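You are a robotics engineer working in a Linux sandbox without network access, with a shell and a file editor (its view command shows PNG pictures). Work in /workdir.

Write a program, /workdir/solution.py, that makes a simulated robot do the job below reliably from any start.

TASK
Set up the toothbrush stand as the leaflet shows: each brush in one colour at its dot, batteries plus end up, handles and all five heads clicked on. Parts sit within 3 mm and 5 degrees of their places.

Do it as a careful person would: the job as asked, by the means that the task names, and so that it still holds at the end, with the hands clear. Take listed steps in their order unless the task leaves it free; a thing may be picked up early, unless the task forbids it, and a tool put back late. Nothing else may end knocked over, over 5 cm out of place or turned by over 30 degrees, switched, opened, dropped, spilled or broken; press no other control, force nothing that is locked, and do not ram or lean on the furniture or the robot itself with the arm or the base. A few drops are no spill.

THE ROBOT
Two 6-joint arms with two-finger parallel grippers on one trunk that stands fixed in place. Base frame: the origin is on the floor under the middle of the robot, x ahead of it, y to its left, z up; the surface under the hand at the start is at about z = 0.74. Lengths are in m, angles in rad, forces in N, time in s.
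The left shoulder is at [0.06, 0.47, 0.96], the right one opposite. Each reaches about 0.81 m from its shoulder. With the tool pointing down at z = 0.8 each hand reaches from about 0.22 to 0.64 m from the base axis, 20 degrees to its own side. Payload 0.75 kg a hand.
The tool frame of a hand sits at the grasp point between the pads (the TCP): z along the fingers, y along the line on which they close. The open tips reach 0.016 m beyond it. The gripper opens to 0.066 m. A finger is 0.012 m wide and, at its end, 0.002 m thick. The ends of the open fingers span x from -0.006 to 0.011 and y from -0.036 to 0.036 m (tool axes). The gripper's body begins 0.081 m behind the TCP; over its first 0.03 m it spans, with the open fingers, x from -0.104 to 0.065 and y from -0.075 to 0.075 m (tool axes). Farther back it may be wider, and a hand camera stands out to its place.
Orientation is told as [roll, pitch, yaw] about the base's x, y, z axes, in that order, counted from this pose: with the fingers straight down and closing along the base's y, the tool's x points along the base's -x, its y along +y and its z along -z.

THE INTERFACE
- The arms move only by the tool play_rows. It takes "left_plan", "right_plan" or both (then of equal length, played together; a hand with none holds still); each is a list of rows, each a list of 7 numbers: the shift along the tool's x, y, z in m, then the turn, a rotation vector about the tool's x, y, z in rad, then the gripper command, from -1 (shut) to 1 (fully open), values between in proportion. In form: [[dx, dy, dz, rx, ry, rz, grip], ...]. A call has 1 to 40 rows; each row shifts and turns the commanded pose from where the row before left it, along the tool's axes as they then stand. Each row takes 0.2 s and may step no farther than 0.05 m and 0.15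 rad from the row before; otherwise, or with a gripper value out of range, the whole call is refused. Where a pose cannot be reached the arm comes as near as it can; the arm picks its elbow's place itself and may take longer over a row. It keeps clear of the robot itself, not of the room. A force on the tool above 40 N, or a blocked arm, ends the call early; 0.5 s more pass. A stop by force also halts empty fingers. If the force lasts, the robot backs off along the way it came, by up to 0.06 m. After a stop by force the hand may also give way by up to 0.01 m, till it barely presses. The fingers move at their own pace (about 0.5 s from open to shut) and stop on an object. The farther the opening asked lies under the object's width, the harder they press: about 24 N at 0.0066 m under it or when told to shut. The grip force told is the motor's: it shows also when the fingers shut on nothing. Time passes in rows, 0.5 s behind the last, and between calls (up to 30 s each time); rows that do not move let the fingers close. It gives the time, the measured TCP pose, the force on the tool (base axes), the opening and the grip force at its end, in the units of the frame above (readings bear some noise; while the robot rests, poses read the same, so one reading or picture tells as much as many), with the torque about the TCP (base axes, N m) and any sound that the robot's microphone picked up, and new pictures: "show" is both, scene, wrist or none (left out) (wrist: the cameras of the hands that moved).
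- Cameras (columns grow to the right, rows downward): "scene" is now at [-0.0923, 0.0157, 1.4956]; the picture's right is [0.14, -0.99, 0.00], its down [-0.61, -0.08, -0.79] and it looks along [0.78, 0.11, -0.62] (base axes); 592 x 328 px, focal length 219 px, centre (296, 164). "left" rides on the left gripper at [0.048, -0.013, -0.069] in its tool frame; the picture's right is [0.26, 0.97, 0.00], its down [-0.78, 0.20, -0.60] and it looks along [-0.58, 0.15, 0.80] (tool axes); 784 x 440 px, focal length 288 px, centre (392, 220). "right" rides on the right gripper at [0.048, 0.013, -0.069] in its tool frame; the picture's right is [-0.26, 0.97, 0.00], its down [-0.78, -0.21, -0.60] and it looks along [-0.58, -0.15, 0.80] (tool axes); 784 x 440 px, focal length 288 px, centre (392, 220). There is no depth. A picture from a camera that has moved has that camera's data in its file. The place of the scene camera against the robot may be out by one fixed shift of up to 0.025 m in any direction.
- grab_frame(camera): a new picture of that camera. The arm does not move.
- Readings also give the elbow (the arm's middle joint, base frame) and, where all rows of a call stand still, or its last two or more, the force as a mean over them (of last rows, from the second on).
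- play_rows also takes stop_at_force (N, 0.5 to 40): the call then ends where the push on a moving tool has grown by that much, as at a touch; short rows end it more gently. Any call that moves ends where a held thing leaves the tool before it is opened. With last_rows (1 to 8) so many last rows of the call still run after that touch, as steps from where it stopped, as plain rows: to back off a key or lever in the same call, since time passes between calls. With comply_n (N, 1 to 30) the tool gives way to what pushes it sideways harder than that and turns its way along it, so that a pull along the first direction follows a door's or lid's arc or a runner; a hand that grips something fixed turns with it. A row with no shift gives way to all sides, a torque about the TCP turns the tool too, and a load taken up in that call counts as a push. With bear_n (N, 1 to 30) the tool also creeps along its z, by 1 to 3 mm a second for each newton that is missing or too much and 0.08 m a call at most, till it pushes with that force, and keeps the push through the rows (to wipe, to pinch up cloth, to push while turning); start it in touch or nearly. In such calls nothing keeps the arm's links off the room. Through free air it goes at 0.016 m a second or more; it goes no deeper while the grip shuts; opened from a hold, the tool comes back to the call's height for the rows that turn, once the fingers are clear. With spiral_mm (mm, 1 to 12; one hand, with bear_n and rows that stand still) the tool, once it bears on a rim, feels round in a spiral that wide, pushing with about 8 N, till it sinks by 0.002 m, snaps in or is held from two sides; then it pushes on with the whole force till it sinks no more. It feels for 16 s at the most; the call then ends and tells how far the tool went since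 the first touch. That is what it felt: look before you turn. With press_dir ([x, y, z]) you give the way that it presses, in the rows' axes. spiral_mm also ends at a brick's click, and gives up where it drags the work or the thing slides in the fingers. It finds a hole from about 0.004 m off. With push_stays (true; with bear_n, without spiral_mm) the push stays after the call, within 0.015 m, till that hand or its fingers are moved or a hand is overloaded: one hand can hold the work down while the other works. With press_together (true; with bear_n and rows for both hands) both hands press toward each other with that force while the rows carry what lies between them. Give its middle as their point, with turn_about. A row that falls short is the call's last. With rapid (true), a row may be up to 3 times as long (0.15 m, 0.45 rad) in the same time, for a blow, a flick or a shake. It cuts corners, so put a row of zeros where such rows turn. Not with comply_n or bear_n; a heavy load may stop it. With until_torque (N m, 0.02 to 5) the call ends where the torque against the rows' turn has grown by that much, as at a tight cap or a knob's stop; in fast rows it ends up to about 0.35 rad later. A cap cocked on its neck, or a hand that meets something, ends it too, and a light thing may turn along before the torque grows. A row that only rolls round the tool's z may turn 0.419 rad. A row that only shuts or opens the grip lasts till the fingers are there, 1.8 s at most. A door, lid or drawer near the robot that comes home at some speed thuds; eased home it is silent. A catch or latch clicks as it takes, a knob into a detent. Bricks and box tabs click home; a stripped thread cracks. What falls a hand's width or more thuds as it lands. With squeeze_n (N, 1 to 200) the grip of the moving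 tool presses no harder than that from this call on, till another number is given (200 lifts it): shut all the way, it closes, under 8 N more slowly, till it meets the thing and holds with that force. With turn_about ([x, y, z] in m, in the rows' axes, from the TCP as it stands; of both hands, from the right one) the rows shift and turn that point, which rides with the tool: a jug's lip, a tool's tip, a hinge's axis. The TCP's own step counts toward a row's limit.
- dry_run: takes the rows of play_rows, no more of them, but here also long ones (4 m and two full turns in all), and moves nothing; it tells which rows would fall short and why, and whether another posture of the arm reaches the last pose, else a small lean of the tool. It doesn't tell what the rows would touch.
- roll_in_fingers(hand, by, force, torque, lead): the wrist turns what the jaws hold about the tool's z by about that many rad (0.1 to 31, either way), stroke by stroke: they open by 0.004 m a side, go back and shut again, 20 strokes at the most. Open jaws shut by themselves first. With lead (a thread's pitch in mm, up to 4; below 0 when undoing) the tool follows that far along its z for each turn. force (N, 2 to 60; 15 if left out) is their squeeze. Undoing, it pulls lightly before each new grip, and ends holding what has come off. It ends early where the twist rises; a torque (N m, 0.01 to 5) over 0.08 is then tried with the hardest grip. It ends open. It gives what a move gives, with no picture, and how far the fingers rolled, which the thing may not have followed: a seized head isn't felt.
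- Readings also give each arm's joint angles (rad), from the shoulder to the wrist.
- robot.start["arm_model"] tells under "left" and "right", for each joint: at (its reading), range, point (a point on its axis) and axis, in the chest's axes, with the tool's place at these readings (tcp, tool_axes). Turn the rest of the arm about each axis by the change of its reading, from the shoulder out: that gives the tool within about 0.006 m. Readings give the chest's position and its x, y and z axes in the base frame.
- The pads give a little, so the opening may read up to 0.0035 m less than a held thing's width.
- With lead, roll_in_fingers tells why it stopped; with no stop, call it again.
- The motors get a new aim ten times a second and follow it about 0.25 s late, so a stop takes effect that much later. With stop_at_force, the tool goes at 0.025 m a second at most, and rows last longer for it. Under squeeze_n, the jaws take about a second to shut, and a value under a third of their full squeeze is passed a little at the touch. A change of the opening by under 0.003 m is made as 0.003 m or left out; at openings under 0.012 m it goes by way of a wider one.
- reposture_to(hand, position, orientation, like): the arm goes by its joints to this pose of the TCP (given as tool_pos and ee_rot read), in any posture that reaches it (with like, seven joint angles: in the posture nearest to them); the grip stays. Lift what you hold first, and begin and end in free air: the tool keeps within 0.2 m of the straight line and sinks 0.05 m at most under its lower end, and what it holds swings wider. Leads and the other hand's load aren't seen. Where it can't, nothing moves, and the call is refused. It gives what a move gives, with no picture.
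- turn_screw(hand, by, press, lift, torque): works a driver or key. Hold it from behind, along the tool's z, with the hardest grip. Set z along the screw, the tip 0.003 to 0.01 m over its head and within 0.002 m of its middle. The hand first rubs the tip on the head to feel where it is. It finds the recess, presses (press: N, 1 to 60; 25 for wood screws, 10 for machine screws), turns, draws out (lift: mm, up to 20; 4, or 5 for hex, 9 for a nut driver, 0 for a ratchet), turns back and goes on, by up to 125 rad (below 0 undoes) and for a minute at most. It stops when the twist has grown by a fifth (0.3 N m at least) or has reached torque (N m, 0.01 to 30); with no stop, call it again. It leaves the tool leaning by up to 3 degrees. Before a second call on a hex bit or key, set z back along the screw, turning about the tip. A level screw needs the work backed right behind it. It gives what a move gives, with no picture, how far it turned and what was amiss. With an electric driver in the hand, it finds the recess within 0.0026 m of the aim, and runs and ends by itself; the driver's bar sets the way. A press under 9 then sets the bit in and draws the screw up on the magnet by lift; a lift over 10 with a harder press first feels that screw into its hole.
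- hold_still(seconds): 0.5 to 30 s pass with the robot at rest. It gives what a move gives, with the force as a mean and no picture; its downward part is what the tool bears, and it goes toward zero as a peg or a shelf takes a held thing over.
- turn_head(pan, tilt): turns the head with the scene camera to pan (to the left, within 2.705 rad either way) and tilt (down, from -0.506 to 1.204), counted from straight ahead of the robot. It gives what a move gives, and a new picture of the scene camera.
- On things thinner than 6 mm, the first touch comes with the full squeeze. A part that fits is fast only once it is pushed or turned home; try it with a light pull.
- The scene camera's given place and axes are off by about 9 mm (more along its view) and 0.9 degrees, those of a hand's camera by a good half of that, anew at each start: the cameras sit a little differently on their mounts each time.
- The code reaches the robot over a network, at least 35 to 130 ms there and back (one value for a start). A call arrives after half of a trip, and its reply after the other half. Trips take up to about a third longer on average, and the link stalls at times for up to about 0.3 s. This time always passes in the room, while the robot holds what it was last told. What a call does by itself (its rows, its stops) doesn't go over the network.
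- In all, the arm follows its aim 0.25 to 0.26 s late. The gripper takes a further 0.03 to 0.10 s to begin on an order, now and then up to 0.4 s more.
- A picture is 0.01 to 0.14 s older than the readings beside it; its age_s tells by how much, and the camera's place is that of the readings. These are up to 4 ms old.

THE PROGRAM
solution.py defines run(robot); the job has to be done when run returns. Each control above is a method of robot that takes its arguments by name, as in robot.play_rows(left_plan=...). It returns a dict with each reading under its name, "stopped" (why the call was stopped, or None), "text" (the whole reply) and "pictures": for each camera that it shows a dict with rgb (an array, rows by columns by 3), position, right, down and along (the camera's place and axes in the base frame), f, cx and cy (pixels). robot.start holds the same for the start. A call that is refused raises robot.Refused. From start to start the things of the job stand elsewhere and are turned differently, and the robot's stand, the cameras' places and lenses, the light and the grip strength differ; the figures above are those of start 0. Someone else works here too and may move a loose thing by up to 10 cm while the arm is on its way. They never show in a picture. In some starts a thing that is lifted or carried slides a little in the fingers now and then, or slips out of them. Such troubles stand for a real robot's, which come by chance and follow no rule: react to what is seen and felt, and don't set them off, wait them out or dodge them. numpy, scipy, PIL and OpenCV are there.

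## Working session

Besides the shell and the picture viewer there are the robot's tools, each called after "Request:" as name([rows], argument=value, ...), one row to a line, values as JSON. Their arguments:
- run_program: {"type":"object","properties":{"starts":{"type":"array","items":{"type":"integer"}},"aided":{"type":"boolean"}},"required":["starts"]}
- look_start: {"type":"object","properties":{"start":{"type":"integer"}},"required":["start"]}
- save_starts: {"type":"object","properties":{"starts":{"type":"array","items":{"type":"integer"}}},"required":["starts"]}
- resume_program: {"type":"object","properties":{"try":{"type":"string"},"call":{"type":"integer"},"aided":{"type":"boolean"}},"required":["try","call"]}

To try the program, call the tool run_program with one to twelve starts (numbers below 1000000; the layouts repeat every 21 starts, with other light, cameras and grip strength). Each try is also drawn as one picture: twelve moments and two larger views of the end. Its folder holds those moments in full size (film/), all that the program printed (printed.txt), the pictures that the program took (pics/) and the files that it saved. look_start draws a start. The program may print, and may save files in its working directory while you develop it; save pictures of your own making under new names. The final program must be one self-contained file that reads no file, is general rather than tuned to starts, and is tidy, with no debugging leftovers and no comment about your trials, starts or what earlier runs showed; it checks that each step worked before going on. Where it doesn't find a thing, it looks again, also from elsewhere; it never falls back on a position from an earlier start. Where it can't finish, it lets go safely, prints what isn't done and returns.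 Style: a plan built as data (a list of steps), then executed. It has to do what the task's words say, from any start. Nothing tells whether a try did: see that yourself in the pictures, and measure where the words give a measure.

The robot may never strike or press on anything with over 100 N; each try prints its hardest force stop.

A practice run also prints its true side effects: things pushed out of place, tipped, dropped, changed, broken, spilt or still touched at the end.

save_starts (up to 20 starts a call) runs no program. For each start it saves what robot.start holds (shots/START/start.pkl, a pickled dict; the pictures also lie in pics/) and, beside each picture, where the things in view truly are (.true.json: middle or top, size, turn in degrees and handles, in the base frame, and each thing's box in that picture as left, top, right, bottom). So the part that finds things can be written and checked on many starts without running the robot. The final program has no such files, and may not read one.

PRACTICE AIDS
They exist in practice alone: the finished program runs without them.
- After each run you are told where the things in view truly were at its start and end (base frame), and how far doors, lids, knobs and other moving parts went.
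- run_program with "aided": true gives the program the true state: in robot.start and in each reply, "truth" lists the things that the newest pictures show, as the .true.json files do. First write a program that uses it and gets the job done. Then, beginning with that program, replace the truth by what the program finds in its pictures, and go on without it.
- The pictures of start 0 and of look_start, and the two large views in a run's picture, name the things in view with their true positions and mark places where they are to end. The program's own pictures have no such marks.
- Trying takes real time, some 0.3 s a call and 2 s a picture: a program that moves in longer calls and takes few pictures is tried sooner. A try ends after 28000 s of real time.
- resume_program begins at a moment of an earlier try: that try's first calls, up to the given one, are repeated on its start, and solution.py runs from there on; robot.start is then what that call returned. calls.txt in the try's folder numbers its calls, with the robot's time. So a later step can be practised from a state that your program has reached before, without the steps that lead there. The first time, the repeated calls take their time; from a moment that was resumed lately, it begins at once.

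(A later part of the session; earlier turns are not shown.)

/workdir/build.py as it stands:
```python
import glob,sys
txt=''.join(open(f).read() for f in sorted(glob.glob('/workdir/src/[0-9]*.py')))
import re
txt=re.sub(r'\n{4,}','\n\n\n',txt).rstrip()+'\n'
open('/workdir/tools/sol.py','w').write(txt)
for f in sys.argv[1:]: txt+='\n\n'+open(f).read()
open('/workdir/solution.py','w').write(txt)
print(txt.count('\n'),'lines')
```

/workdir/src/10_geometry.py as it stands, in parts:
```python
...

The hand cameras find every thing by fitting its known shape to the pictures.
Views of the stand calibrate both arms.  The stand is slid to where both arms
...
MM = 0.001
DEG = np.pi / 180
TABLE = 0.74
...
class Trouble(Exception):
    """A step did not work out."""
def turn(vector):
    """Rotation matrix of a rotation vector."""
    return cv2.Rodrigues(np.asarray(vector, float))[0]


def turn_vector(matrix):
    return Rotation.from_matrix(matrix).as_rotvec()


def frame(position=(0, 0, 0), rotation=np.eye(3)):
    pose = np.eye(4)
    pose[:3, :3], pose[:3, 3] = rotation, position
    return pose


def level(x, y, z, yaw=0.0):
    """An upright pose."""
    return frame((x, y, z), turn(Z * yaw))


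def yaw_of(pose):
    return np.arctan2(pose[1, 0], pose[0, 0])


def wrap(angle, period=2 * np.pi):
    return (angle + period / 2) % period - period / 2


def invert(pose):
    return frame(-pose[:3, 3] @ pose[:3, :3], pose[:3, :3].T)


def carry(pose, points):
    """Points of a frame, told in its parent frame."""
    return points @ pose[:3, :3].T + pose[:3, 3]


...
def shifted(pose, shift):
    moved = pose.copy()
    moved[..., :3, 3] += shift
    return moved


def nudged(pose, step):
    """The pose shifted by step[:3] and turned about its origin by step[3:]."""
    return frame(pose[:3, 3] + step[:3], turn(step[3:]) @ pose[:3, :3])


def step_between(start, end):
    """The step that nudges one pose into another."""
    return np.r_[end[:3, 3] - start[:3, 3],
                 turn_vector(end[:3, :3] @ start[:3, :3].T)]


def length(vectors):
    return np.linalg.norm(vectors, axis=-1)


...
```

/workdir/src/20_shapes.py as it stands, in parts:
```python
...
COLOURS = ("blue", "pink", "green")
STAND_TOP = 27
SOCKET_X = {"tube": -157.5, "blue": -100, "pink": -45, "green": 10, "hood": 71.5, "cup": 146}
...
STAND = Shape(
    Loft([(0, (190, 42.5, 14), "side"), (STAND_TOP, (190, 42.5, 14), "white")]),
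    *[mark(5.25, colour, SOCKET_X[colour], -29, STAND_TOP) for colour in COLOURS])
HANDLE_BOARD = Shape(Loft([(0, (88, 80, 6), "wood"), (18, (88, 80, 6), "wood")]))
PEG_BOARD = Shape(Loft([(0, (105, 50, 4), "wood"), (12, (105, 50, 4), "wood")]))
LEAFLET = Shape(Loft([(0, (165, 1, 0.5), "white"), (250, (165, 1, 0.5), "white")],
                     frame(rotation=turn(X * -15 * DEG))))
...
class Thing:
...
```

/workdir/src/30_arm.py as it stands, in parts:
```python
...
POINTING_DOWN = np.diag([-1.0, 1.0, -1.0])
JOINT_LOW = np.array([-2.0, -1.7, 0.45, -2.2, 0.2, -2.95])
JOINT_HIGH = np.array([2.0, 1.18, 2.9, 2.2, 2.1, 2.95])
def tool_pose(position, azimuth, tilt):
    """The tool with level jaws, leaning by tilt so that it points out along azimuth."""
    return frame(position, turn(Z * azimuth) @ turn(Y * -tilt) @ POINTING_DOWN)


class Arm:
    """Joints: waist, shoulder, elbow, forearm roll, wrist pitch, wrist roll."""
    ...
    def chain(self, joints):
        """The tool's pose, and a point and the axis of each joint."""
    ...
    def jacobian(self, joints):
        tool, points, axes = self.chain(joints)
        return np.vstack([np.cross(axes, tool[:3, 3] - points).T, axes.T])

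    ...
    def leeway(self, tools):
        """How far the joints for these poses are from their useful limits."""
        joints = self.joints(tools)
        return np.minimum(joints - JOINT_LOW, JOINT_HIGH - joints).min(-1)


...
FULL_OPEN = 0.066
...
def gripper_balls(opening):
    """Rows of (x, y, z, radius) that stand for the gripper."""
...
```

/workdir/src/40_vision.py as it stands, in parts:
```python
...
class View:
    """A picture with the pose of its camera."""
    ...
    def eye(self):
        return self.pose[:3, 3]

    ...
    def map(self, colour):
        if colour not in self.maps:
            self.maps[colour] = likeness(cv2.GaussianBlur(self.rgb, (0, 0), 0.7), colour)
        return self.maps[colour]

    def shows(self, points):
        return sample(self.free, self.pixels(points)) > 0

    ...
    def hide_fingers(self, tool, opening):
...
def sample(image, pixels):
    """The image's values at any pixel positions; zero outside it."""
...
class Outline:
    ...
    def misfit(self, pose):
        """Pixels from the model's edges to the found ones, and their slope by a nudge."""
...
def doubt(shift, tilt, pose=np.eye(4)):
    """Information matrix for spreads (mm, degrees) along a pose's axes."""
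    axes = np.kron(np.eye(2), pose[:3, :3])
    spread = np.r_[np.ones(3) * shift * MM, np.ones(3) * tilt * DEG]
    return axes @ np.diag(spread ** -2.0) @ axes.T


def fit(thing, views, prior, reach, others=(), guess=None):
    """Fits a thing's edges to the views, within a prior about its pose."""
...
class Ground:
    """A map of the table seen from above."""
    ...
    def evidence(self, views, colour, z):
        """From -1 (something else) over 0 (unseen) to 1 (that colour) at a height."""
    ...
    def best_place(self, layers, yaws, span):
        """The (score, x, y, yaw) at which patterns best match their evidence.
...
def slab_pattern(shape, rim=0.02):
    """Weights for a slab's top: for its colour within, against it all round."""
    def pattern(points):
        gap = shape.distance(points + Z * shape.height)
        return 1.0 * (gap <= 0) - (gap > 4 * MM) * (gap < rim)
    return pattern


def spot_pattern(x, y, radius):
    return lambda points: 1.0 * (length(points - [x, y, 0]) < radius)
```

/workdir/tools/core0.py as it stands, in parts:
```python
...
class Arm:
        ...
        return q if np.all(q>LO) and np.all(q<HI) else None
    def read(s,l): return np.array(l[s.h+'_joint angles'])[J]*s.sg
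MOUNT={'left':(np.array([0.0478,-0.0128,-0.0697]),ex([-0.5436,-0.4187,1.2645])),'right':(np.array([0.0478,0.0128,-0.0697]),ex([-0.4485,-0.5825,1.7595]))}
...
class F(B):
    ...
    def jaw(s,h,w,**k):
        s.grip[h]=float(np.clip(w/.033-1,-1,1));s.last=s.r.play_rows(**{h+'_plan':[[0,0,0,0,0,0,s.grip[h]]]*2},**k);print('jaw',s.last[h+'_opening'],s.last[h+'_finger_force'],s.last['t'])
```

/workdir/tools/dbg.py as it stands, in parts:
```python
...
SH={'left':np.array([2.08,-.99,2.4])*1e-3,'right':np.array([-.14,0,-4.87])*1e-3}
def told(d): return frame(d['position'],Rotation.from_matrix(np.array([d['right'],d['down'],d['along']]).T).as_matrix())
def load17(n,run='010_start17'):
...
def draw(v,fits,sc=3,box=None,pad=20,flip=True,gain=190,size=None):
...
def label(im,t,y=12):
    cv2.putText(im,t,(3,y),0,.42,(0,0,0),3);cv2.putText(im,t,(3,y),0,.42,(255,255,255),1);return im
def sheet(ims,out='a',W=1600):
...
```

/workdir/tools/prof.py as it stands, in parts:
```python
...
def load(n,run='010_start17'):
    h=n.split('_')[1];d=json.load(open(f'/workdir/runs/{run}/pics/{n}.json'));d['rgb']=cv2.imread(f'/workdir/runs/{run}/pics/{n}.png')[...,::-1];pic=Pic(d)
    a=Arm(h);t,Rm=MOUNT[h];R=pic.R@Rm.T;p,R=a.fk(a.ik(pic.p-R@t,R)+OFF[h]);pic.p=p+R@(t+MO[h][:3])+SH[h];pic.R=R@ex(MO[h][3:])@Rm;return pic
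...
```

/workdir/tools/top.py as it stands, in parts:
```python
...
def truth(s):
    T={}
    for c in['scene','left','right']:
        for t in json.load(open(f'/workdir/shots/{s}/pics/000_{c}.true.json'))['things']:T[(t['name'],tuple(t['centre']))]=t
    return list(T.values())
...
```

View /workdir/view/a.png

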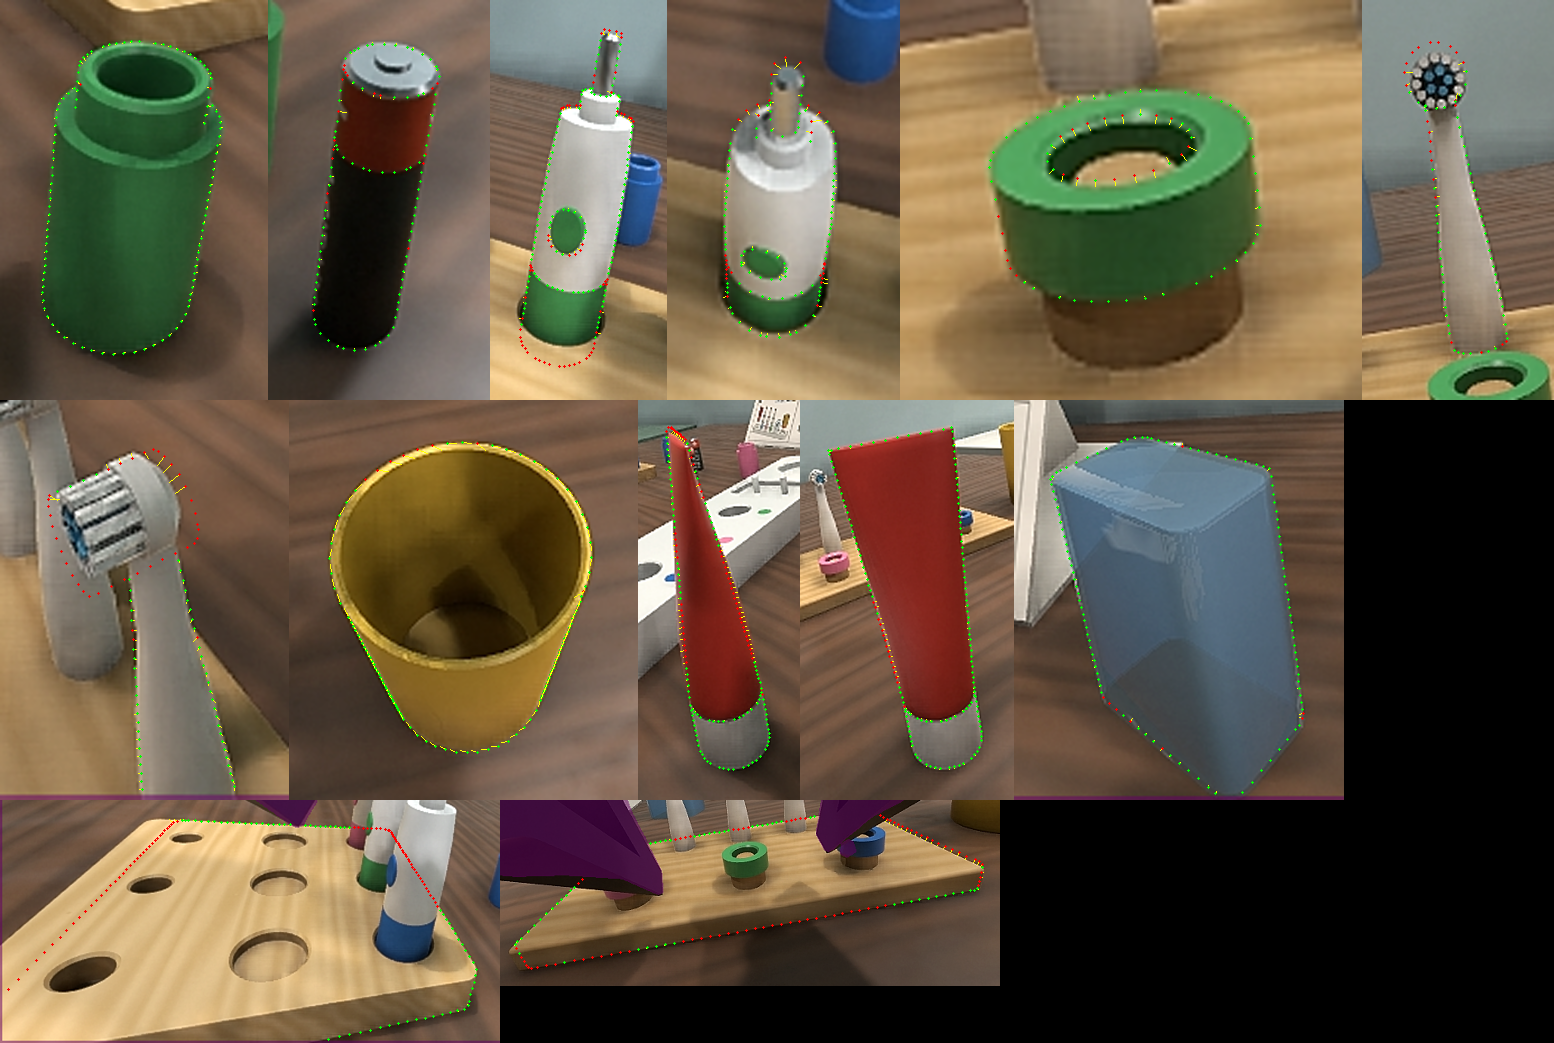

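```bash
cd /workdir/src
cat > 50_hand.py <<'E'

# ------------------------------------------------------------------- hands

CAMERA_MOUNT = {
    "left": frame((0.0478, -0.0128, -0.0697), turn((-0.5436, -0.4187, 1.2645))),
    "right": frame((0.0478, 0.0128, -0.0697), turn((-0.4485, -0.5825, 1.7595)))}
STIFFNESS = np.array([130.0, 210.0, 210.0, 100.0, 150.0, 50.0])
# How far a command lies from its joint when that moves down or up, in rad.
SLACK = np.array([[-3, -31, -17, -3, -8, -3], [3, -5, 1, 3, 4, 3]]) * 1e-3
FAST, GENTLE, SLOW = 0.04, 0.015, 0.003
READ_JOINTS = [0, 1, 3, 4, 5, 6]
WHITE = 195.0


class Hand:
    """One arm, steered joint by joint so that friction and sag are made up for."""

    def __init__(self, robot, side):
        self.robot, self.side, self.arm = robot, side, Arm(side)
        self.reply = robot.start
        self.offsets = np.zeros(6)
        self.mount = CAMERA_MOUNT[side]
        self.white = np.ones(3) * WHITE
        self.slack = SLACK.copy()
        self.way = np.zeros(6)
        self.command = self.aim = self.reading
        self.jaw = FULL_OPEN
        self.parked = False
        self.load = self.hold = None

    @property
    def reading(self):
        return np.array(self.reply[self.side + "_joint angles"])[READ_JOINTS] * self.arm.sense

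    @property
    def joints(self):
        return self.reading + self.offsets

    @property
    def tool(self):
        """Where the tool is."""
        return self.arm.tool(self.joints)

    @property
    def goal(self):
        """Where the tool was last sent."""
        return self.arm.tool(self.aim + self.offsets)

    @property
    def opening(self):
        return self.reply[self.side + "_opening"]

    def lag(self):
        """What a command needs beyond its aim, given the way each joint last went."""
        return self.slack.mean(0) + self.way * (self.slack[1] - self.slack[0]) / 2

    def play(self, commands, **options):
        """Sends joint commands as rows; tells whether they ran to their end."""
        grip = float(np.clip(2 * self.jaw / FULL_OPEN - 1, -1, 1))
        rows, joints = [], self.command
        before = self.arm.tool(joints)
        for command in commands:
            pieces = int(np.abs(command - joints).sum() / 0.05) + 1
            ends = np.linspace(joints, command, pieces + 1)[1:]
            for number, end in enumerate(ends, 1):
                step = invert(before) @ self.arm.tool(end)
                ahead = invert(before) @ self.arm.tool(ends[min(number, pieces - 1)])
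                if (number == pieces or length(ahead[:3, 3]) > 0.048
                        or length(turn_vector(ahead[:3, :3])) > 0.145):
                    rows.append([*step[:3, 3].tolist(), *turn_vector(step[:3, :3]).tolist(), grip])
                    before = before @ step
            joints = command
        self.command, self.sounds = joints, ""
        for first in range(0, len(rows), 40):
            self.reply = self.robot.play_rows(**{self.side + "_plan": rows[first:first + 40]},
                                              **options)
            self.sounds += self.reply["text"]
            if self.reply["stopped"]:
                self.command, self.way = self.reading, np.zeros(6)
                self.aim = self.command
                return False
        return True

    def commands(self, path, pace):
        """Joint commands that take the arm through true joint angles at a pace a row."""
        path = np.vstack([self.aim, np.array(path) - self.offsets])
        tools = [self.arm.tool(joints) for joints in path]
        steps = np.array([step_between(a, b) for a, b in zip(tools, tools[1:])])
        run = np.cumsum(np.r_[0, np.maximum(length(steps[:, :3]), 0.33 * length(steps[:, 3:]))
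                              + 1e-9])
        marks = np.linspace(0, run[-1], int(run[-1] / pace) + 2)[1:]
        commands, anchor = [], self.aim
        for self.aim in np.array([np.interp(marks, run, column) for column in path.T]).T:
            moved = self.aim - anchor
            turned = (np.abs(moved) > 0.0015) | (moved * self.way > 0)
            self.way = np.where(turned, np.sign(moved), self.way)
            anchor = np.where(turned, self.aim, anchor)
            commands.append(self.aim + self.lag())
        self.parked = False
        return commands

    def follow(self, path, pace):
        return self.play(self.commands(path, pace))

    def line(self, start, end, stride=0.01):
        """Joint angles along a straight move of the tool."""
        step = step_between(start, end)
        shares = np.linspace(0, 1, int(length(step * [1, 1, 1, 0.2, 0.2, 0.2]) / stride) + 2)
        joints = self.arm.joints(np.array([nudged(start, share * step) for share in shares[1:]]))
        return np.clip(joints, JOINT_LOW - 0.08, JOINT_HIGH + 0.05)

    def slide(self, tool, pace=GENTLE):
        return self.follow(self.line(self.goal, tool), pace)

    def settle(self, tool, way=-Z, run=0.008, learn=True):
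        """Comes to a pose along a way, every joint ending on a known side of its slack."""
        goal = self.arm.joints(tool)
        rate = np.linalg.solve(self.arm.jacobian(goal), np.r_[way, 0, 0, 0])
        sign = np.where(np.abs(rate) < 0.15, 1, np.sign(rate))
        back = goal - sign * np.maximum(np.abs(rate) * run, 0.005)
        commands = self.commands([back], GENTLE)
        commands += commands[-1:] + self.commands([goal], SLOW)
        commands += commands[-1:] * 2
        self.way = np.where(np.abs(rate) < 0.15, 0, self.way)
        if not self.play(commands + [self.aim + self.lag()]):
            return False
        if learn:
            change = np.clip(goal - self.joints, -0.012, 0.012)
            self.slack[(sign > 0).astype(int), range(6)] += 0.8 * change
            self.slack[(sign < 0).astype(int), range(6)] += 0.4 * change
        return True

    def push(self, force, rows=5):
        """Builds up a force on whatever holds the tool where it is."""
        self.aim = self.reading
        extra = self.arm.jacobian(self.joints)[:3].T @ force / STIFFNESS
        self.way = np.where(np.abs(extra) > 0.002, np.sign(extra), 0)
        ramp_up = np.linspace(self.command, self.aim + self.lag() + extra, rows + 1)[1:]
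        return self.play([*ramp_up, ramp_up[-1]])

    def relax(self):
        """Stops pushing, without moving."""
        self.aim, self.way = self.reading, np.zeros(6)
        self.play(np.linspace(self.command, self.aim + self.lag(), 4)[1:])

    def set_jaw(self, opening, squeeze=200):
        self.jaw = min(opening, FULL_OPEN)
        self.play([self.command] * 3, squeeze_n=squeeze)

    def reposture(self, tool):
        """Goes to a pose in free air, and makes the command known again."""
        self.aim, self.way = self.arm.joints(tool), np.zeros(6)
        self.command = self.aim
        like = np.insert(self.aim * self.arm.sense, 2, 0)
        angles = Rotation.from_matrix(tool[:3, :3] @ POINTING_DOWN).as_euler("xyz")
        self.reply = self.robot.reposture_to(hand=self.side, position=tool[:3, 3].tolist(),
                                             orientation=angles.tolist(), like=like.tolist())

    def look(self):
        picture = self.robot.grab_frame(camera=self.side)["pictures"][self.side]
        view = View(picture, self.tool @ self.mount, self.white)
        view.hand, view.reading = self, self.reading
        view.hide_fingers(self.tool, self.opening)
        return view

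    def camera(self, reading):
        return self.arm.tool(reading + self.offsets) @ self.mount


# ------------------------------------------------------------- calibration

class Calibration:
    """Finds joint offsets and camera mounts from sightings of the resting stand."""

    SPREAD = np.r_[[0.04] * 6, [4 * MM] * 3, [0.5 * DEG] * 3]
    READING_NOISE = 0.001

    def __init__(self, hands):
        self.hands = hands
        self.errors = np.zeros((len(hands), 12))
        self.places, self.sightings = [], []

    def new_place(self, pose):
        self.places.append(np.r_[pose[:2, 3], yaw_of(pose)])

    @property
    def place(self):
        x, y, yaw = self.places[-1]
        return level(x, y, TABLE, yaw)

    @staticmethod
    def slopes(hand, joints, point):
        """How a pose seen at a point is nudged by each of a hand's twelve errors."""
        tool, pivots, axes = hand.arm.chain(joints)
        pivots = np.vstack([pivots, [(tool @ hand.mount)[:3, 3]] * 3])
        axes = np.vstack([axes, tool[:3, :3].T])
        turns = np.vstack([np.cross(axes, point - pivots).T, axes.T])
        return np.c_[turns[:, :6], np.vstack([tool[:3, :3], np.zeros((3, 3))]), turns[:, 6:]]

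    def add(self, view, found):
        slopes = self.slopes(view.hand, view.reading + view.hand.offsets, found.pose[:3, 3])
        noise = (slopes[:, :6] @ slopes[:, :6].T * self.READING_NOISE ** 2
                 + np.linalg.inv(doubt(0.2, 0.04)))
        weight = np.linalg.solve(np.eye(6) + found.information @ noise, found.information)
        self.sightings.append((view.hand, view.reading, len(self.places) - 1,
                               invert(view.pose) @ found.pose, weight))
        for _ in range(4):
            self.improve()

    def improve(self):
        size = self.errors.size
        normal = np.diag(np.r_[np.tile(self.SPREAD ** -2.0, len(self.hands)),
                               np.ones(3 * len(self.places))])
        pull = -normal @ np.r_[self.errors.ravel(), np.zeros(3 * len(self.places))]
        self.misses = []
        for hand, reading, place, seen, weight in self.sightings:
            x, y, yaw = self.places[place]
            pose = hand.camera(reading) @ seen
            miss = step_between(pose, level(x, y, TABLE, yaw))
            slopes = np.zeros((6, len(pull)))
            first = 12 * self.hands.index(hand)
            slopes[:, first:first + 12] = self.slopes(hand, reading + hand.offsets, pose[:3, 3])
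            slopes[[0, 1, 5], size + 3 * place + np.arange(3)] = -1
            self.misses.append(miss @ weight @ miss)
            weight = weight / (1 + self.misses[-1] / 20)
            normal += slopes.T @ weight @ slopes
            pull += slopes.T @ weight @ miss
        change = np.linalg.solve(normal, pull)
        self.errors += change[:size].reshape(self.errors.shape)
        self.places = list(self.places + change[size:].reshape(-1, 3))
        for hand, errors in zip(self.hands, self.errors):
            hand.offsets = errors[:6].copy()
            hand.mount = nudged(CAMERA_MOUNT[hand.side], errors[6:])

    def telling(self, hand, tools, point, count):
        """Those of the tool poses whose views together tell most about the errors."""
        slopes = [np.c_[self.slopes(hand, hand.arm.joints(tool), point), np.eye(6)[:, [0, 1, 5]]]
                  for tool in tools]
        gains = np.array([slope.T @ doubt(1.5, 0.3) @ slope for slope in slopes])
        known, chosen = np.diag(np.r_[self.SPREAD ** -2.0, 1, 1, 1]), []
        for _ in range(min(count, len(tools))):
            worth = np.linalg.slogdet(known + gains)[1]
            worth[chosen] = -np.inf
            chosen.append(int(worth.argmax()))
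            known = known + gains[chosen[-1]]
        return tools[chosen]

E
cat > 60_world.py <<'E'

# ------------------------------------------------------------ the workplace

class Workplace:
    """What stands where, and how the hands get about in it."""

    def __init__(self, robot):
        self.robot = robot
        self.hands = [Hand(robot, "left"), Hand(robot, "right")]
        self.calibration = Calibration(self.hands)
        self.stand = Thing("stand", "stand", STAND, "white")
        self.leaflet = Thing("leaflet", "leaflet", LEAFLET, "white")
        self.handle_board = Thing("handle board", "board", HANDLE_BOARD, "wood")
        self.peg_board = Thing("peg board", "board", PEG_BOARD, "wood")
        self.fixtures = [self.stand, self.leaflet, self.handle_board, self.peg_board]
        self.parts = []

    def things(self, *without):
        """Everything whose place is known and that no hand holds."""
        without = [*without, *(hand.load for hand in self.hands)]
        return [thing for thing in self.fixtures + self.parts
                if thing.pose is not None and thing not in without]

    @staticmethod
    def clearance(tools, balls, things):
        """For each tool pose, the least gap from balls in its frame to table and things."""
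        centres = balls[:, :3] @ np.swapaxes(tools[:, :3, :3], 1, 2) + tools[:, None, :3, 3]
        gaps = centres[..., 2] - TABLE
        for thing in things:
            near = length(centres - thing.middle) < thing.shape.radius + balls[:, 3] + 0.03
            gaps[near] = np.minimum(gaps[near], thing.distance(centres[near]))
        return (gaps - balls[:, 3]).min(1)

    @staticmethod
    def bulk(hand):
        """Balls for a hand's gripper and for what it holds."""
        balls = gripper_balls(hand.opening)
        if hand.load:
            skin = carry(hand.hold, hand.load.shape.skin[::5])
            balls = np.vstack([balls, np.c_[skin, np.zeros(len(skin))]])
        return balls

    def travel(self, hand, tool):
        """Goes up, across and down to a pose, no higher than is needed."""
        for other in self.hands:
            if other is not hand:
                self.park(other)
        start, balls, things = hand.goal, self.bulk(hand), self.things()
        for height in np.arange(TABLE + 0.06, TABLE + 0.36, 0.02):
            above = [shifted(end, Z * max(0, height - (carry(end, balls[:, :3])[:, 2]
                                                       - balls[:, 3]).min()))
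                     for end in (start, tool)]
            up, down = hand.line(start, above[0]), hand.line(tool, above[1])[::-1]
            across = np.linspace(up[-1], down[0], int(np.abs(down[0] - up[-1]).max() / 0.04) + 2)
            tools = np.array([hand.arm.tool(joints) for joints in across])
            ends = self.clearance(np.array([start, tool]), balls, things)
            away = length(tools[:, None, :3, 3] - np.array([start, tool])[:, :3, 3])
            margin = np.minimum((ends - MM + 0.3 * away).min(1), 0.022)
            if np.all(self.clearance(tools, balls, things) > margin):
                break
        commands = (hand.commands(up, GENTLE) + hand.commands(across, FAST)
                    + hand.commands([*down, hand.arm.joints(tool)], GENTLE))
        if not hand.play(commands):
            raise Trouble(f"the {hand.side} hand was stopped: {hand.reply['stopped']}")

    @staticmethod
    def rest_pose(hand):
        return tool_pose((0.33, 0.55 * hand.arm.sign, 1.04), 0.3 * hand.arm.sign, 0)

    def park(self, hand):
        if not hand.parked:
            others = [(other, other.parked) for other in self.hands if other is not hand]
            for other, _ in others:
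                other.parked = True
            self.travel(hand, self.rest_pose(hand))
            hand.reposture(self.rest_pose(hand))
            hand.parked = True
            for other, parked in others:
                other.parked = parked

    def viewpoints(self, hand, point, distances, floor=TABLE + 0.16):
        """Free tool poses from which the camera sees a point below the fingertips."""
        bearing = np.arctan2(*(point - hand.arm.shoulder)[1::-1])
        sight = turn(Y * -15 * DEG) @ Z
        tools = []
        for distance, swing, tilt in itertools.product(
                distances, np.arange(-90, 91, 15) * DEG, np.arange(-12, 61, 12) * DEG):
            tool = tool_pose(point, bearing + swing, tilt)
            tools.append(tool @ frame(-hand.mount[:3, 3] - distance * sight))
        tools = np.array(tools)
        tools = tools[(hand.arm.leeway(tools) > 0.05) & (tools[:, 2, 3] > floor)
                      & (tools[:, 0, 3] < 0.62)]
        return tools[self.clearance(tools, gripper_balls(FULL_OPEN), self.things()) > 0.025]

    def look_from(self, hand, tool):
        self.travel(hand, tool)
        hand.play([hand.command] * 2)
        return hand.look()

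    def scene_view(self, pan=0.0):
        picture = self.robot.turn_head(pan=pan, tilt=0.85)["pictures"]["scene"]
        axes = np.array([picture["right"], picture["down"], picture["along"]]).T
        view = View(picture, frame(picture["position"], Rotation.from_matrix(axes).as_matrix()),
                    np.ones(3) * WHITE)
        return view

    def spot_stand(self, view, shift, swing):
        """Fits the stand in a view, within about a shift and a swing of where it was."""
        x, y = self.stand.pose[:2, 3]
        ground = Ground((x - shift - 0.22, x + shift + 0.22), (y - shift - 0.22, y + shift + 0.22),
                        0.004)
        top = TABLE + STAND_TOP * MM
        layers = [(ground.evidence([view], "white", top), slab_pattern(STAND))]
        dots = [(np.maximum(ground.evidence([view], colour, top), 0),
                 spot_pattern(SOCKET_X[colour] * MM, -29 * MM, 6 * MM)) for colour in COLOURS]
        yaws = yaw_of(self.stand.pose) + np.arange(-swing, swing + DEG, 3 * DEG)
        best = None
        for flip in (0, np.pi):
            _, x, y, yaw = ground.best_place(layers * 5 + dots, yaws + flip, 0.22)
            trial = Thing("stand", "stand", STAND, "white", level(x, y, TABLE, yaw))
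            found = fit(trial, [view], doubt(20, 4), 24, self.things(self.stand))
            outline = found.outlines[0]
            on_dots = np.isin(outline.colours, COLOURS)
            agreed = (outline.weight * (np.abs(outline.misfit(found.pose)[0]) < 1.3))[on_dots]
            if found.match > 0.55 and agreed.sum() > max(5, 0.6 * on_dots.sum()):
                if best is None or found.match > best.match:
                    best = found
        return best

    def balance(self, view, pose):
        """Takes the stand's top for the camera's white."""
        points = np.array([(x, y, STAND_TOP) for x in range(-180, 181, 6) for y in (-38, 38)]) * MM
        points = carry(pose, points)
        pixels = view.pixels(points[view.shows(points)])
        rgb = sample(view.raw, pixels).astype(float)
        rgb = rgb[(rgb.max(1) < 250) & (sample(view.map("white"), pixels) > 0.5)]
        if len(rgb) > 15:
            tint = np.median(rgb / rgb.mean(1, keepdims=True), axis=0)
            view.hand.white += 0.4 * (tint * np.percentile(rgb.mean(1), 75) - view.hand.white)

    def calibrate(self):
        """Finds the stand, and looks at it from many postures of both arms."""
        for hand in self.hands:
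            hand.reposture(self.rest_pose(hand))
            hand.parked = True
        ground = Ground((0.1, 0.9), (-0.55, 0.6), 0.008)
        white = ground.evidence([self.scene_view()], "white", TABLE + 0.02)
        _, x, y, yaw = ground.best_place([(white, slab_pattern(STAND, 0.035))],
                                         np.arange(0, 180, 4) * DEG, 0.24)
        self.stand.pose = level(x, y, TABLE, yaw)
        views = []
        for hand in self.hands:
            middle = self.stand.middle
            tools = self.viewpoints(hand, middle, (0.24, 0.29, 0.34))
            tools = list(self.calibration.telling(hand, tools, middle, 12))
            seen = 0
            while tools:
                nearest = np.abs(hand.arm.joints(np.array(tools)) - hand.joints).max(1).argmin()
                view = self.look_from(hand, tools.pop(nearest))
                views.append(view)
                found = self.spot_stand(view, 0.05, 12 * DEG)
                if found:
                    if not self.calibration.places:
                        self.calibration.new_place(found.pose)
                    self.calibration.add(view, found)
                    self.balance(view, found.pose)
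                    self.stand.pose = self.calibration.place
                    seen += 1
                view.found = found
        return views

E
cat > ../tools/x_log.py <<'E'
import pickle as _pk, time as _tm
class Recorder:
    def __init__(s,robot):
        s._r=robot;s.start=robot.start;s.Refused=robot.Refused;s.calls=[]
    def __getattr__(s,name):
        def call(**k):
            r=getattr(s._r,name)(**k);s.calls.append((name,k,r));return r
        return call
    def save(s,extra=None): _pk.dump((s.start,s.calls,extra),open('log.pkl','wb'))
E
cat > ../tools/x1.py <<'E'
def run(robot):
    robot=Recorder(robot);w=Workplace(robot);np.set_printoptions(precision=2,suppress=True,linewidth=190)
    try:
        views=w.calibrate()
        print('seen',[v.found is not None for v in views]);print(w.calibration.errors*1e3,np.array(w.calibration.misses),w.calibration.places)
        for hand in w.hands:
            for x in(.32,.48,.64):
                for y in(.1,.35,.6):
                    p=np.array([x,y*hand.arm.sign,TABLE]);T=w.viewpoints(hand,p,(.3,))
                    if len(T):w.look_from(hand,T[np.argmin(abs(T[:,1,0])+abs(T[:,2,2]+1))])
    finally:robot.save()
E
cd ..; python build.py tools/x_log.py tools/x1.py
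cat > tools/t2.py <<'E'
from dbg import *
for s in range(20):
    st=pickle.load(open(f'/workdir/shots/{s}/start.pkl','rb'));p=st['pictures']['scene'];v=View(p,told(p),np.ones(3)*195);t0=time.time()
    g=Ground((0.1,0.9),(-0.55,0.6),0.008);w=g.evidence([v],'white',TABLE+.02);b=g.best_place([(w,slab_pattern(STAND,.035))],np.arange(0,180,4)*DEG,.24)
    t=[t for t in json.load(open(f'/workdir/shots/{s}/pics/000_scene.true.json'))['things'] if 'stand' in t['name']][0]
    print(s,round(b[0],2),(np.array(b[1:3])-t['centre'][:2])*1e3,round(wrap(b[3]/DEG-t['yaw'],180)),round(time.time()-t0,2))
E
cd tools; python t2.py
```

```text
1079 lines
0 0.69 [10. -1.] 1 0.07
1 0.83 [ 4. 13.] -2 0.07
2 0.79 [-1. 14.] -1 0.06
3 0.77 [ 10. -29.] -1 0.06
4 0.86 [25. 29.] -2 0.06
5 0.86 [-5. 12.] 0 0.06
6 0.81 [15.  1.] 0 0.06
7 0.81 [73. 16.] 1 0.06
8 0.89 [ 1. 10.] -1 0.06
9 0.83 [11. -5.] 2 0.06
10 0.79 [-10.  -3.] 0 0.06
11 0.82 [  4. -17.] 0 0.06
12 0.87 [-5.  0.] 0 0.06
13 0.86 [ 10. -11.] 0 0.06
14 0.65 [14. 14.] -3 0.07
15 0.7 [18. -3.] -3 0.07
16 0.88 [-5. -8.] 0 0.06
17 0.84 [ 16. -13.] 1 0.07
18 0.87 [ 20. -16.] 2 0.07
19 0.83 [ 9. -4.] 1 0.06
```

```bash
cd /workdir; wc -l src/*
```

```text
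  105 src/10_geometry.py
  162 src/20_shapes.py
   94 src/30_arm.py
  277 src/40_vision.py
  247 src/50_hand.py
  171 src/60_world.py
 1056 total
```

Request:
run_program(starts=[3,8,14,19], aided=true)

```text
start 3: the program ran to its end; ended at 174 s after 135 calls; force stops 0; side effects: none; picture: runs/013_start3/film.png
truly, at the start (base frame, m): toothbrush stand middle [0.466, -0.113, 0.759], turned -147.0 degrees; blue battery case middle [0.343, 0.251, 0.762], turned 175.0 degrees; battery middle [0.664, 0.139, 0.765], turned -43.0 degrees; blue marker ring middle [0.55, -0.527, 0.764], turned 122.0 degrees; pink battery case middle [0.472, 0.4, 0.753], turned -7.0 degrees; battery middle [0.755, 0.246, 0.765], turned -49.0 degrees; pink marker ring middle [0.491, -0.432, 0.764], turned 122.0 degrees; green battery case middle [0.57, 0.091, 0.762], turned -51.0 degrees; battery middle [0.684, -0.202, 0.765], turned 8.0 degrees; green marker ring middle [0.521, -0.48, 0.764], turned 122.0 degrees; dust hood middle [0.764, -0.425, 0.782], turned 106.0 degrees; rinsing cup middle [0.331, -0.434, 0.781], turned -58.0 degrees; toothpaste tube middle [0.606, -0.299, 0.801], turned -19.0 degrees; blue brush handle middle [0.5, 0.207, 0.8], turned -94.0 degrees; pink brush handle middle [0.508, 0.319, 0.8], turned -94.0 degrees; green brush handle middle [0.504, 0.263, 0.8], turned -94.0 degrees
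truly, at the end (base frame, m): toothbrush stand middle [0.466, -0.113, 0.759], turned -147.0 degrees; blue battery case middle [0.343, 0.251, 0.762], turned 175.0 degrees; battery middle [0.664, 0.139, 0.765], turned -43.0 degrees; pink battery case middle [0.472, 0.4, 0.753], turned -7.0 degrees; battery middle [0.755, 0.246, 0.765], turned -49.0 degrees; green battery case middle [0.57, 0.091, 0.762], turned -51.0 degrees; battery middle [0.684, -0.202, 0.765], turned 8.0 degrees; dust hood middle [0.764, -0.425, 0.782], turned 106.0 degrees; rinsing cup middle [0.331, -0.434, 0.781], turned -58.0 degrees; toothpaste tube middle [0.606, -0.299, 0.801], turned -19.0 degrees; blue brush handle middle [0.5, 0.207, 0.8], turned -94.0 degrees; pink brush handle middle [0.508, 0.319, 0.8], turned -94.0 degrees; green brush handle middle [0.504, 0.263, 0.8], turned -94.0 degrees; brush head middle [0.525, -0.383, 0.788], turned -58.0 degrees; brush head middle [0.546, -0.417, 0.788], turned -58.0 degrees; brush head middle [0.567, -0.451, 0.788], turned -58.0 degrees
seen [True, True, True, True, True, True, True, True, True, True, True, True, True, True, True, True, False, True, True, True, True, True, True, True]
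[[-11.17   3.51  -6.44  28.39 -26.44  -8.81   1.06   1.27   1.36   8.14   8.06  -0.77]
 [-46.95 -10.06   7.61 118.46  -4.4   54.3    4.27   1.56  -0.37 -11.47  -2.47   2.49]] [0.73 1.82 1.05 0.78 4.84 2.01 1.06 2.1  3.74 1.62 2.64 0.76 2.14 3.87 5.34 3.24 2.58 0.62 2.43 2.51 3.9  3.42 1.49] [array([ 0.47, -0.11, -2.59])]

start 8: the program ran to its end; ended at 181 s after 135 calls; force stops 0; side effects: none; picture: runs/013_start8/film.png
truly, at the start (base frame, m): toothbrush stand middle [0.491, 0.064, 0.759], turned -3.0 degrees; blue battery case middle [0.573, 0.57, 0.762], turned 96.0 degrees; battery middle [0.332, 0.197, 0.765], turned 51.0 degrees; blue marker ring middle [0.453, -0.311, 0.764], turned 125.0 degrees; pink battery case middle [0.676, 0.351, 0.762], turned -120.0 degrees; battery middle [0.373, 0.515, 0.765], turned -153.0 degrees; pink marker ring middle [0.388, -0.22, 0.764], turned 125.0 degrees; green battery case middle [0.701, 0.26, 0.762], turned -179.0 degrees; battery middle [0.689, 0.406, 0.765], turned -116.0 degrees; green marker ring middle [0.42, -0.266, 0.764], turned 125.0 degrees; dust hood middle [0.633, -0.278, 0.782], turned -121.0 degrees; rinsing cup middle [0.411, -0.079, 0.781], turned -2.0 degrees; toothpaste tube middle [0.597, -0.065, 0.801], turned 19.0 degrees; blue brush handle middle [0.6, 0.318, 0.8], turned -75.0 degrees; pink brush handle middle [0.57, 0.426, 0.8], turned -75.0 degrees; green brush handle middle [0.585, 0.372, 0.8], turned -75.0 degrees
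truly, at the end (base frame, m): toothbrush stand middle [0.491, 0.064, 0.759], turned -3.0 degrees; blue battery case middle [0.573, 0.57, 0.762], turned 96.0 degrees; battery middle [0.332, 0.197, 0.765], turned 51.0 degrees; pink battery case middle [0.676, 0.351, 0.762], turned -120.0 degrees; battery middle [0.373, 0.515, 0.765], turned -153.0 degrees; green battery case middle [0.701, 0.26, 0.762], turned -179.0 degrees; battery middle [0.689, 0.406, 0.765], turned -116.0 degrees; dust hood middle [0.633, -0.278, 0.782], turned -121.0 degrees; rinsing cup middle [0.411, -0.079, 0.781], turned -2.0 degrees; toothpaste tube middle [0.597, -0.065, 0.801], turned 19.0 degrees; blue brush handle middle [0.6, 0.318, 0.8], turned -75.0 degrees; pink brush handle middle [0.57, 0.426, 0.8], turned -75.0 degrees; green brush handle middle [0.585, 0.372, 0.8], turned -75.0 degrees; brush head middle [0.419, -0.169, 0.788], turned -55.0 degrees; brush head middle [0.442, -0.201, 0.788], turned -55.0 degrees; brush head middle [0.465, -0.234, 0.788], turned -55.0 degrees
seen [True, True, False, True, True, True, True, True, True, True, True, True, True, True, True, True, True, True, False, False, False, True, True, True]
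[[ 25.34  -1.87  -1.76 -63.49 -21.81 -15.99  -1.53   0.98  -7.67   6.07   7.14  -0.89]
 [-21.99  12.57 -10.31  58.55 -19.88 -33.11  -2.95  -8.59   3.2    0.62  -1.44   0.2 ]] [  0.77 110.58   3.89 213.61   2.15   1.59 413.63   0.48   0.24   0.49   0.43   1.83   3.27   4.17   1.98   1.24   5.67  30.68  11.82  12.36] [array([ 0.5 ,  0.06, -0.05])]

start 14: the program ran to its end; ended at 168 s after 135 calls; force stops 0; side effects: none; picture: runs/013_start14/film.png
truly, at the start (base frame, m): toothbrush stand middle [0.534, 0.036, 0.759], turned -93.0 degrees; blue battery case middle [0.443, 0.222, 0.762], turned -152.0 degrees; battery middle [0.624, 0.221, 0.765], turned -109.0 degrees; blue marker ring middle [0.419, -0.42, 0.764], turned 106.0 degrees; pink battery case middle [0.458, 0.463, 0.762], turned -56.0 degrees; battery middle [0.439, 0.126, 0.765], turned 97.0 degrees; pink marker ring middle [0.388, -0.312, 0.764], turned 106.0 degrees; green battery case middle [0.423, 0.313, 0.762], turned -27.0 degrees; battery middle [0.642, 0.179, 0.765], turned -94.0 degrees; green marker ring middle [0.404, -0.366, 0.764], turned 106.0 degrees; dust hood middle [0.497, -0.202, 0.782], turned 100.0 degrees; rinsing cup middle [0.725, -0.466, 0.781], turned 79.0 degrees; toothpaste tube middle [0.344, 0.028, 0.801], turned -8.0 degrees; blue brush handle middle [0.599, 0.288, 0.8], turned -88.0 degrees; pink brush handle middle [0.595, 0.4, 0.8], turned -88.0 degrees; green brush handle middle [0.597, 0.344, 0.8], turned -88.0 degrees
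truly, at the end (base frame, m): toothbrush stand middle [0.534, 0.036, 0.759], turned -93.0 degrees; blue battery case middle [0.443, 0.222, 0.762], turned -152.0 degrees; pink battery case middle [0.458, 0.463, 0.762], turned -56.0 degrees; green battery case middle [0.423, 0.313, 0.762], turned -27.0 degrees; dust hood middle [0.497, -0.202, 0.782], turned 100.0 degrees; rinsing cup middle [0.725, -0.466, 0.781], turned 79.0 degrees; toothpaste tube middle [0.344, 0.028, 0.801], turned -8.0 degrees; blue brush handle middle [0.599, 0.288, 0.8], turned -88.0 degrees; pink brush handle middle [0.595, 0.4, 0.8], turned -88.0 degrees; green brush handle middle [0.597, 0.344, 0.8], turned -88.0 degrees; brush head middle [0.434, -0.274, 0.788], turned -74.0 degrees; brush head middle [0.445, -0.312, 0.788], turned -74.0 degrees; brush head middle [0.456, -0.351, 0.788], turned -74.0 degrees; brush head middle [0.467, -0.389, 0.788], turned -74.0 degrees; brush head middle [0.478, -0.428, 0.788], turned -74.0 degrees; peg board middle [0.431, -0.358, 0.752], turned -74.0 degrees
seen [True, False, True, True, True, True, True, True, True, True, True, False, True, True, True, True, True, False, True, True, True, True, True, True]
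[[ 10.63   1.19  -1.19 -29.48  18.65 -42.18   0.74  -2.1    2.08   7.02  12.    -1.58]
 [-13.86   3.96 -10.64  16.76  56.88  41.49   2.18  -1.61   5.93  -1.67  -2.47   2.47]] [ 1.62  1.47  5.02 20.53  1.82  1.23  1.28  0.94  0.97  1.19 22.16  3.17  4.2   3.63  1.87  1.    2.26  4.94  5.37  3.75  7.63] [array([ 0.53,  0.03, -1.63])]

start 19: the program ran to its end; ended at 176 s after 135 calls; force stops 0; side effects: none; picture: runs/013_start19/film.png
truly, at the start (base frame, m): toothbrush stand middle [0.483, 0.11, 0.759], turned -89.0 degrees; blue battery case middle [0.57, 0.561, 0.762], turned 130.0 degrees; battery middle [0.381, 0.23, 0.765], turned 78.0 degrees; blue marker ring middle [0.554, -0.257, 0.764], turned 74.0 degrees; pink battery case middle [0.634, 0.267, 0.762], turned -18.0 degrees; battery middle [0.639, 0.134, 0.765], turned -29.0 degrees; pink marker ring middle [0.585, -0.149, 0.764], turned 74.0 degrees; green battery case middle [0.418, 0.379, 0.762], turned 0.0 degrees; battery middle [0.651, 0.472, 0.765], turned -157.0 degrees; green marker ring middle [0.57, -0.203, 0.764], turned 74.0 degrees; dust hood middle [0.433, -0.42, 0.782], turned -157.0 degrees; rinsing cup middle [0.327, -0.339, 0.781], turned 0.0 degrees; toothpaste tube middle [0.325, 0.091, 0.801], turned -107.0 degrees; blue brush handle middle [0.594, 0.364, 0.8], turned -90.0 degrees; pink brush handle middle [0.593, 0.476, 0.8], turned -90.0 degrees; green brush handle middle [0.594, 0.42, 0.8], turned -90.0 degrees
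truly, at the end (base frame, m): toothbrush stand middle [0.483, 0.11, 0.759], turned -89.0 degrees; blue battery case middle [0.57, 0.561, 0.762], turned 130.0 degrees; battery middle [0.381, 0.23, 0.765], turned 78.0 degrees; pink battery case middle [0.634, 0.267, 0.762], turned -18.0 degrees; battery middle [0.639, 0.134, 0.765], turned -29.0 degrees; green battery case middle [0.418, 0.379, 0.762], turned 0.0 degrees; battery middle [0.651, 0.472, 0.765], turned -157.0 degrees; dust hood middle [0.433, -0.42, 0.782], turned -157.0 degrees; rinsing cup middle [0.327, -0.339, 0.781], turned 0.0 degrees; toothpaste tube middle [0.325, 0.091, 0.801], turned -107.0 degrees; blue brush handle middle [0.594, 0.364, 0.8], turned -90.0 degrees; pink brush handle middle [0.593, 0.476, 0.8], turned -90.0 degrees; green brush handle middle [0.594, 0.42, 0.8], turned -90.0 degrees; brush head middle [0.644, -0.142, 0.788], turned -106.0 degrees; brush head middle [0.633, -0.18, 0.788], turned -106.0 degrees; brush head middle [0.622, -0.218, 0.788], turned -106.0 degrees
seen [True, False, False, False, True, True, True, True, True, True, True, False, False, True, True, True, True, True, True, True, True, True, True, True]
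[[-22.84   6.38  -6.47  44.54 -39.9  -25.62   3.57   2.13  -0.92  -7.9   -0.12  -1.92]
 [  6.67   8.9  -10.44 -38.82 -17.23  -4.4   -8.24  -2.48  10.24  -1.3   -0.87  -0.15]] [0.61 0.94 1.07 0.91 1.92 1.54 1.03 3.39 2.12 1.67 6.51 3.5  2.14 1.8  0.06 3.39 0.82 1.74 0.89] [array([ 0.49,  0.11, -1.56])]
```

```bash
cd /workdir/tools; cat >> dbg.py <<'E'
class Replay:
    def __init__(s,run):
        s.start,s.calls,s.extra=pickle.load(open(glob.glob(f'/workdir/runs/{run}/log.pkl')[0],'rb'));s.shots=[];last=s.start;s.truth={}
        for i,(n,k,r) in enumerate(s.calls):
            if n=='grab_frame':s.shots.append((k['camera'],last,r,i))
            else:last=r
        for r in[s.start]+[c[2] for c in s.calls]:
            for t in r.get('truth') or []:s.truth[(t['name'],tuple(t['centre']))]=t
    def grab_frame(s,camera):return s.cur
    def turn_head(s,**k):return [c[2] for c in s.calls if c[0]=='turn_head'][0]
    def view(s,w,i):
        c,last,r,_=s.shots[i];h=w.hands[c=='right'];h.reply=last;s.cur=r;return h.look()
E
cat > t3.py <<'E'
from dbg import *
ims=[]
for run in['013_start8','013_start19','013_start14']:
    r=Replay(run);w=Workplace(r);t=[t for t in r.truth.values() if 'stand' in t['name']][0];w.stand.pose=level(*t['centre'][:2],.74,t['yaw']*DEG);F=[]
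    for i in range(24):
        v=r.view(w,i);f=w.spot_stand(v,.05,12*DEG)
        if f:
            if not w.calibration.places:w.calibration.new_place(f.pose)
            w.calibration.add(v,f);w.balance(v,f.pose);w.stand.pose=w.calibration.place;F.append((v,f))
        else:
            f=fit(w.stand,[v],doubt(20,4),24);ims.append(label(draw(v,f,.5,(0,0,784,440)),f'{run} {i} none {f.match:.2f}'))
    for (v,f),m in zip(F,w.calibration.misses):
        if m>20:ims.append(label(draw(v,f,.5,(0,0,784,440)),f'{run} miss {m:.0f} {f.match:.2f}'))
sheet(ims)
E
python t3.py
```

```text
(no output)
```

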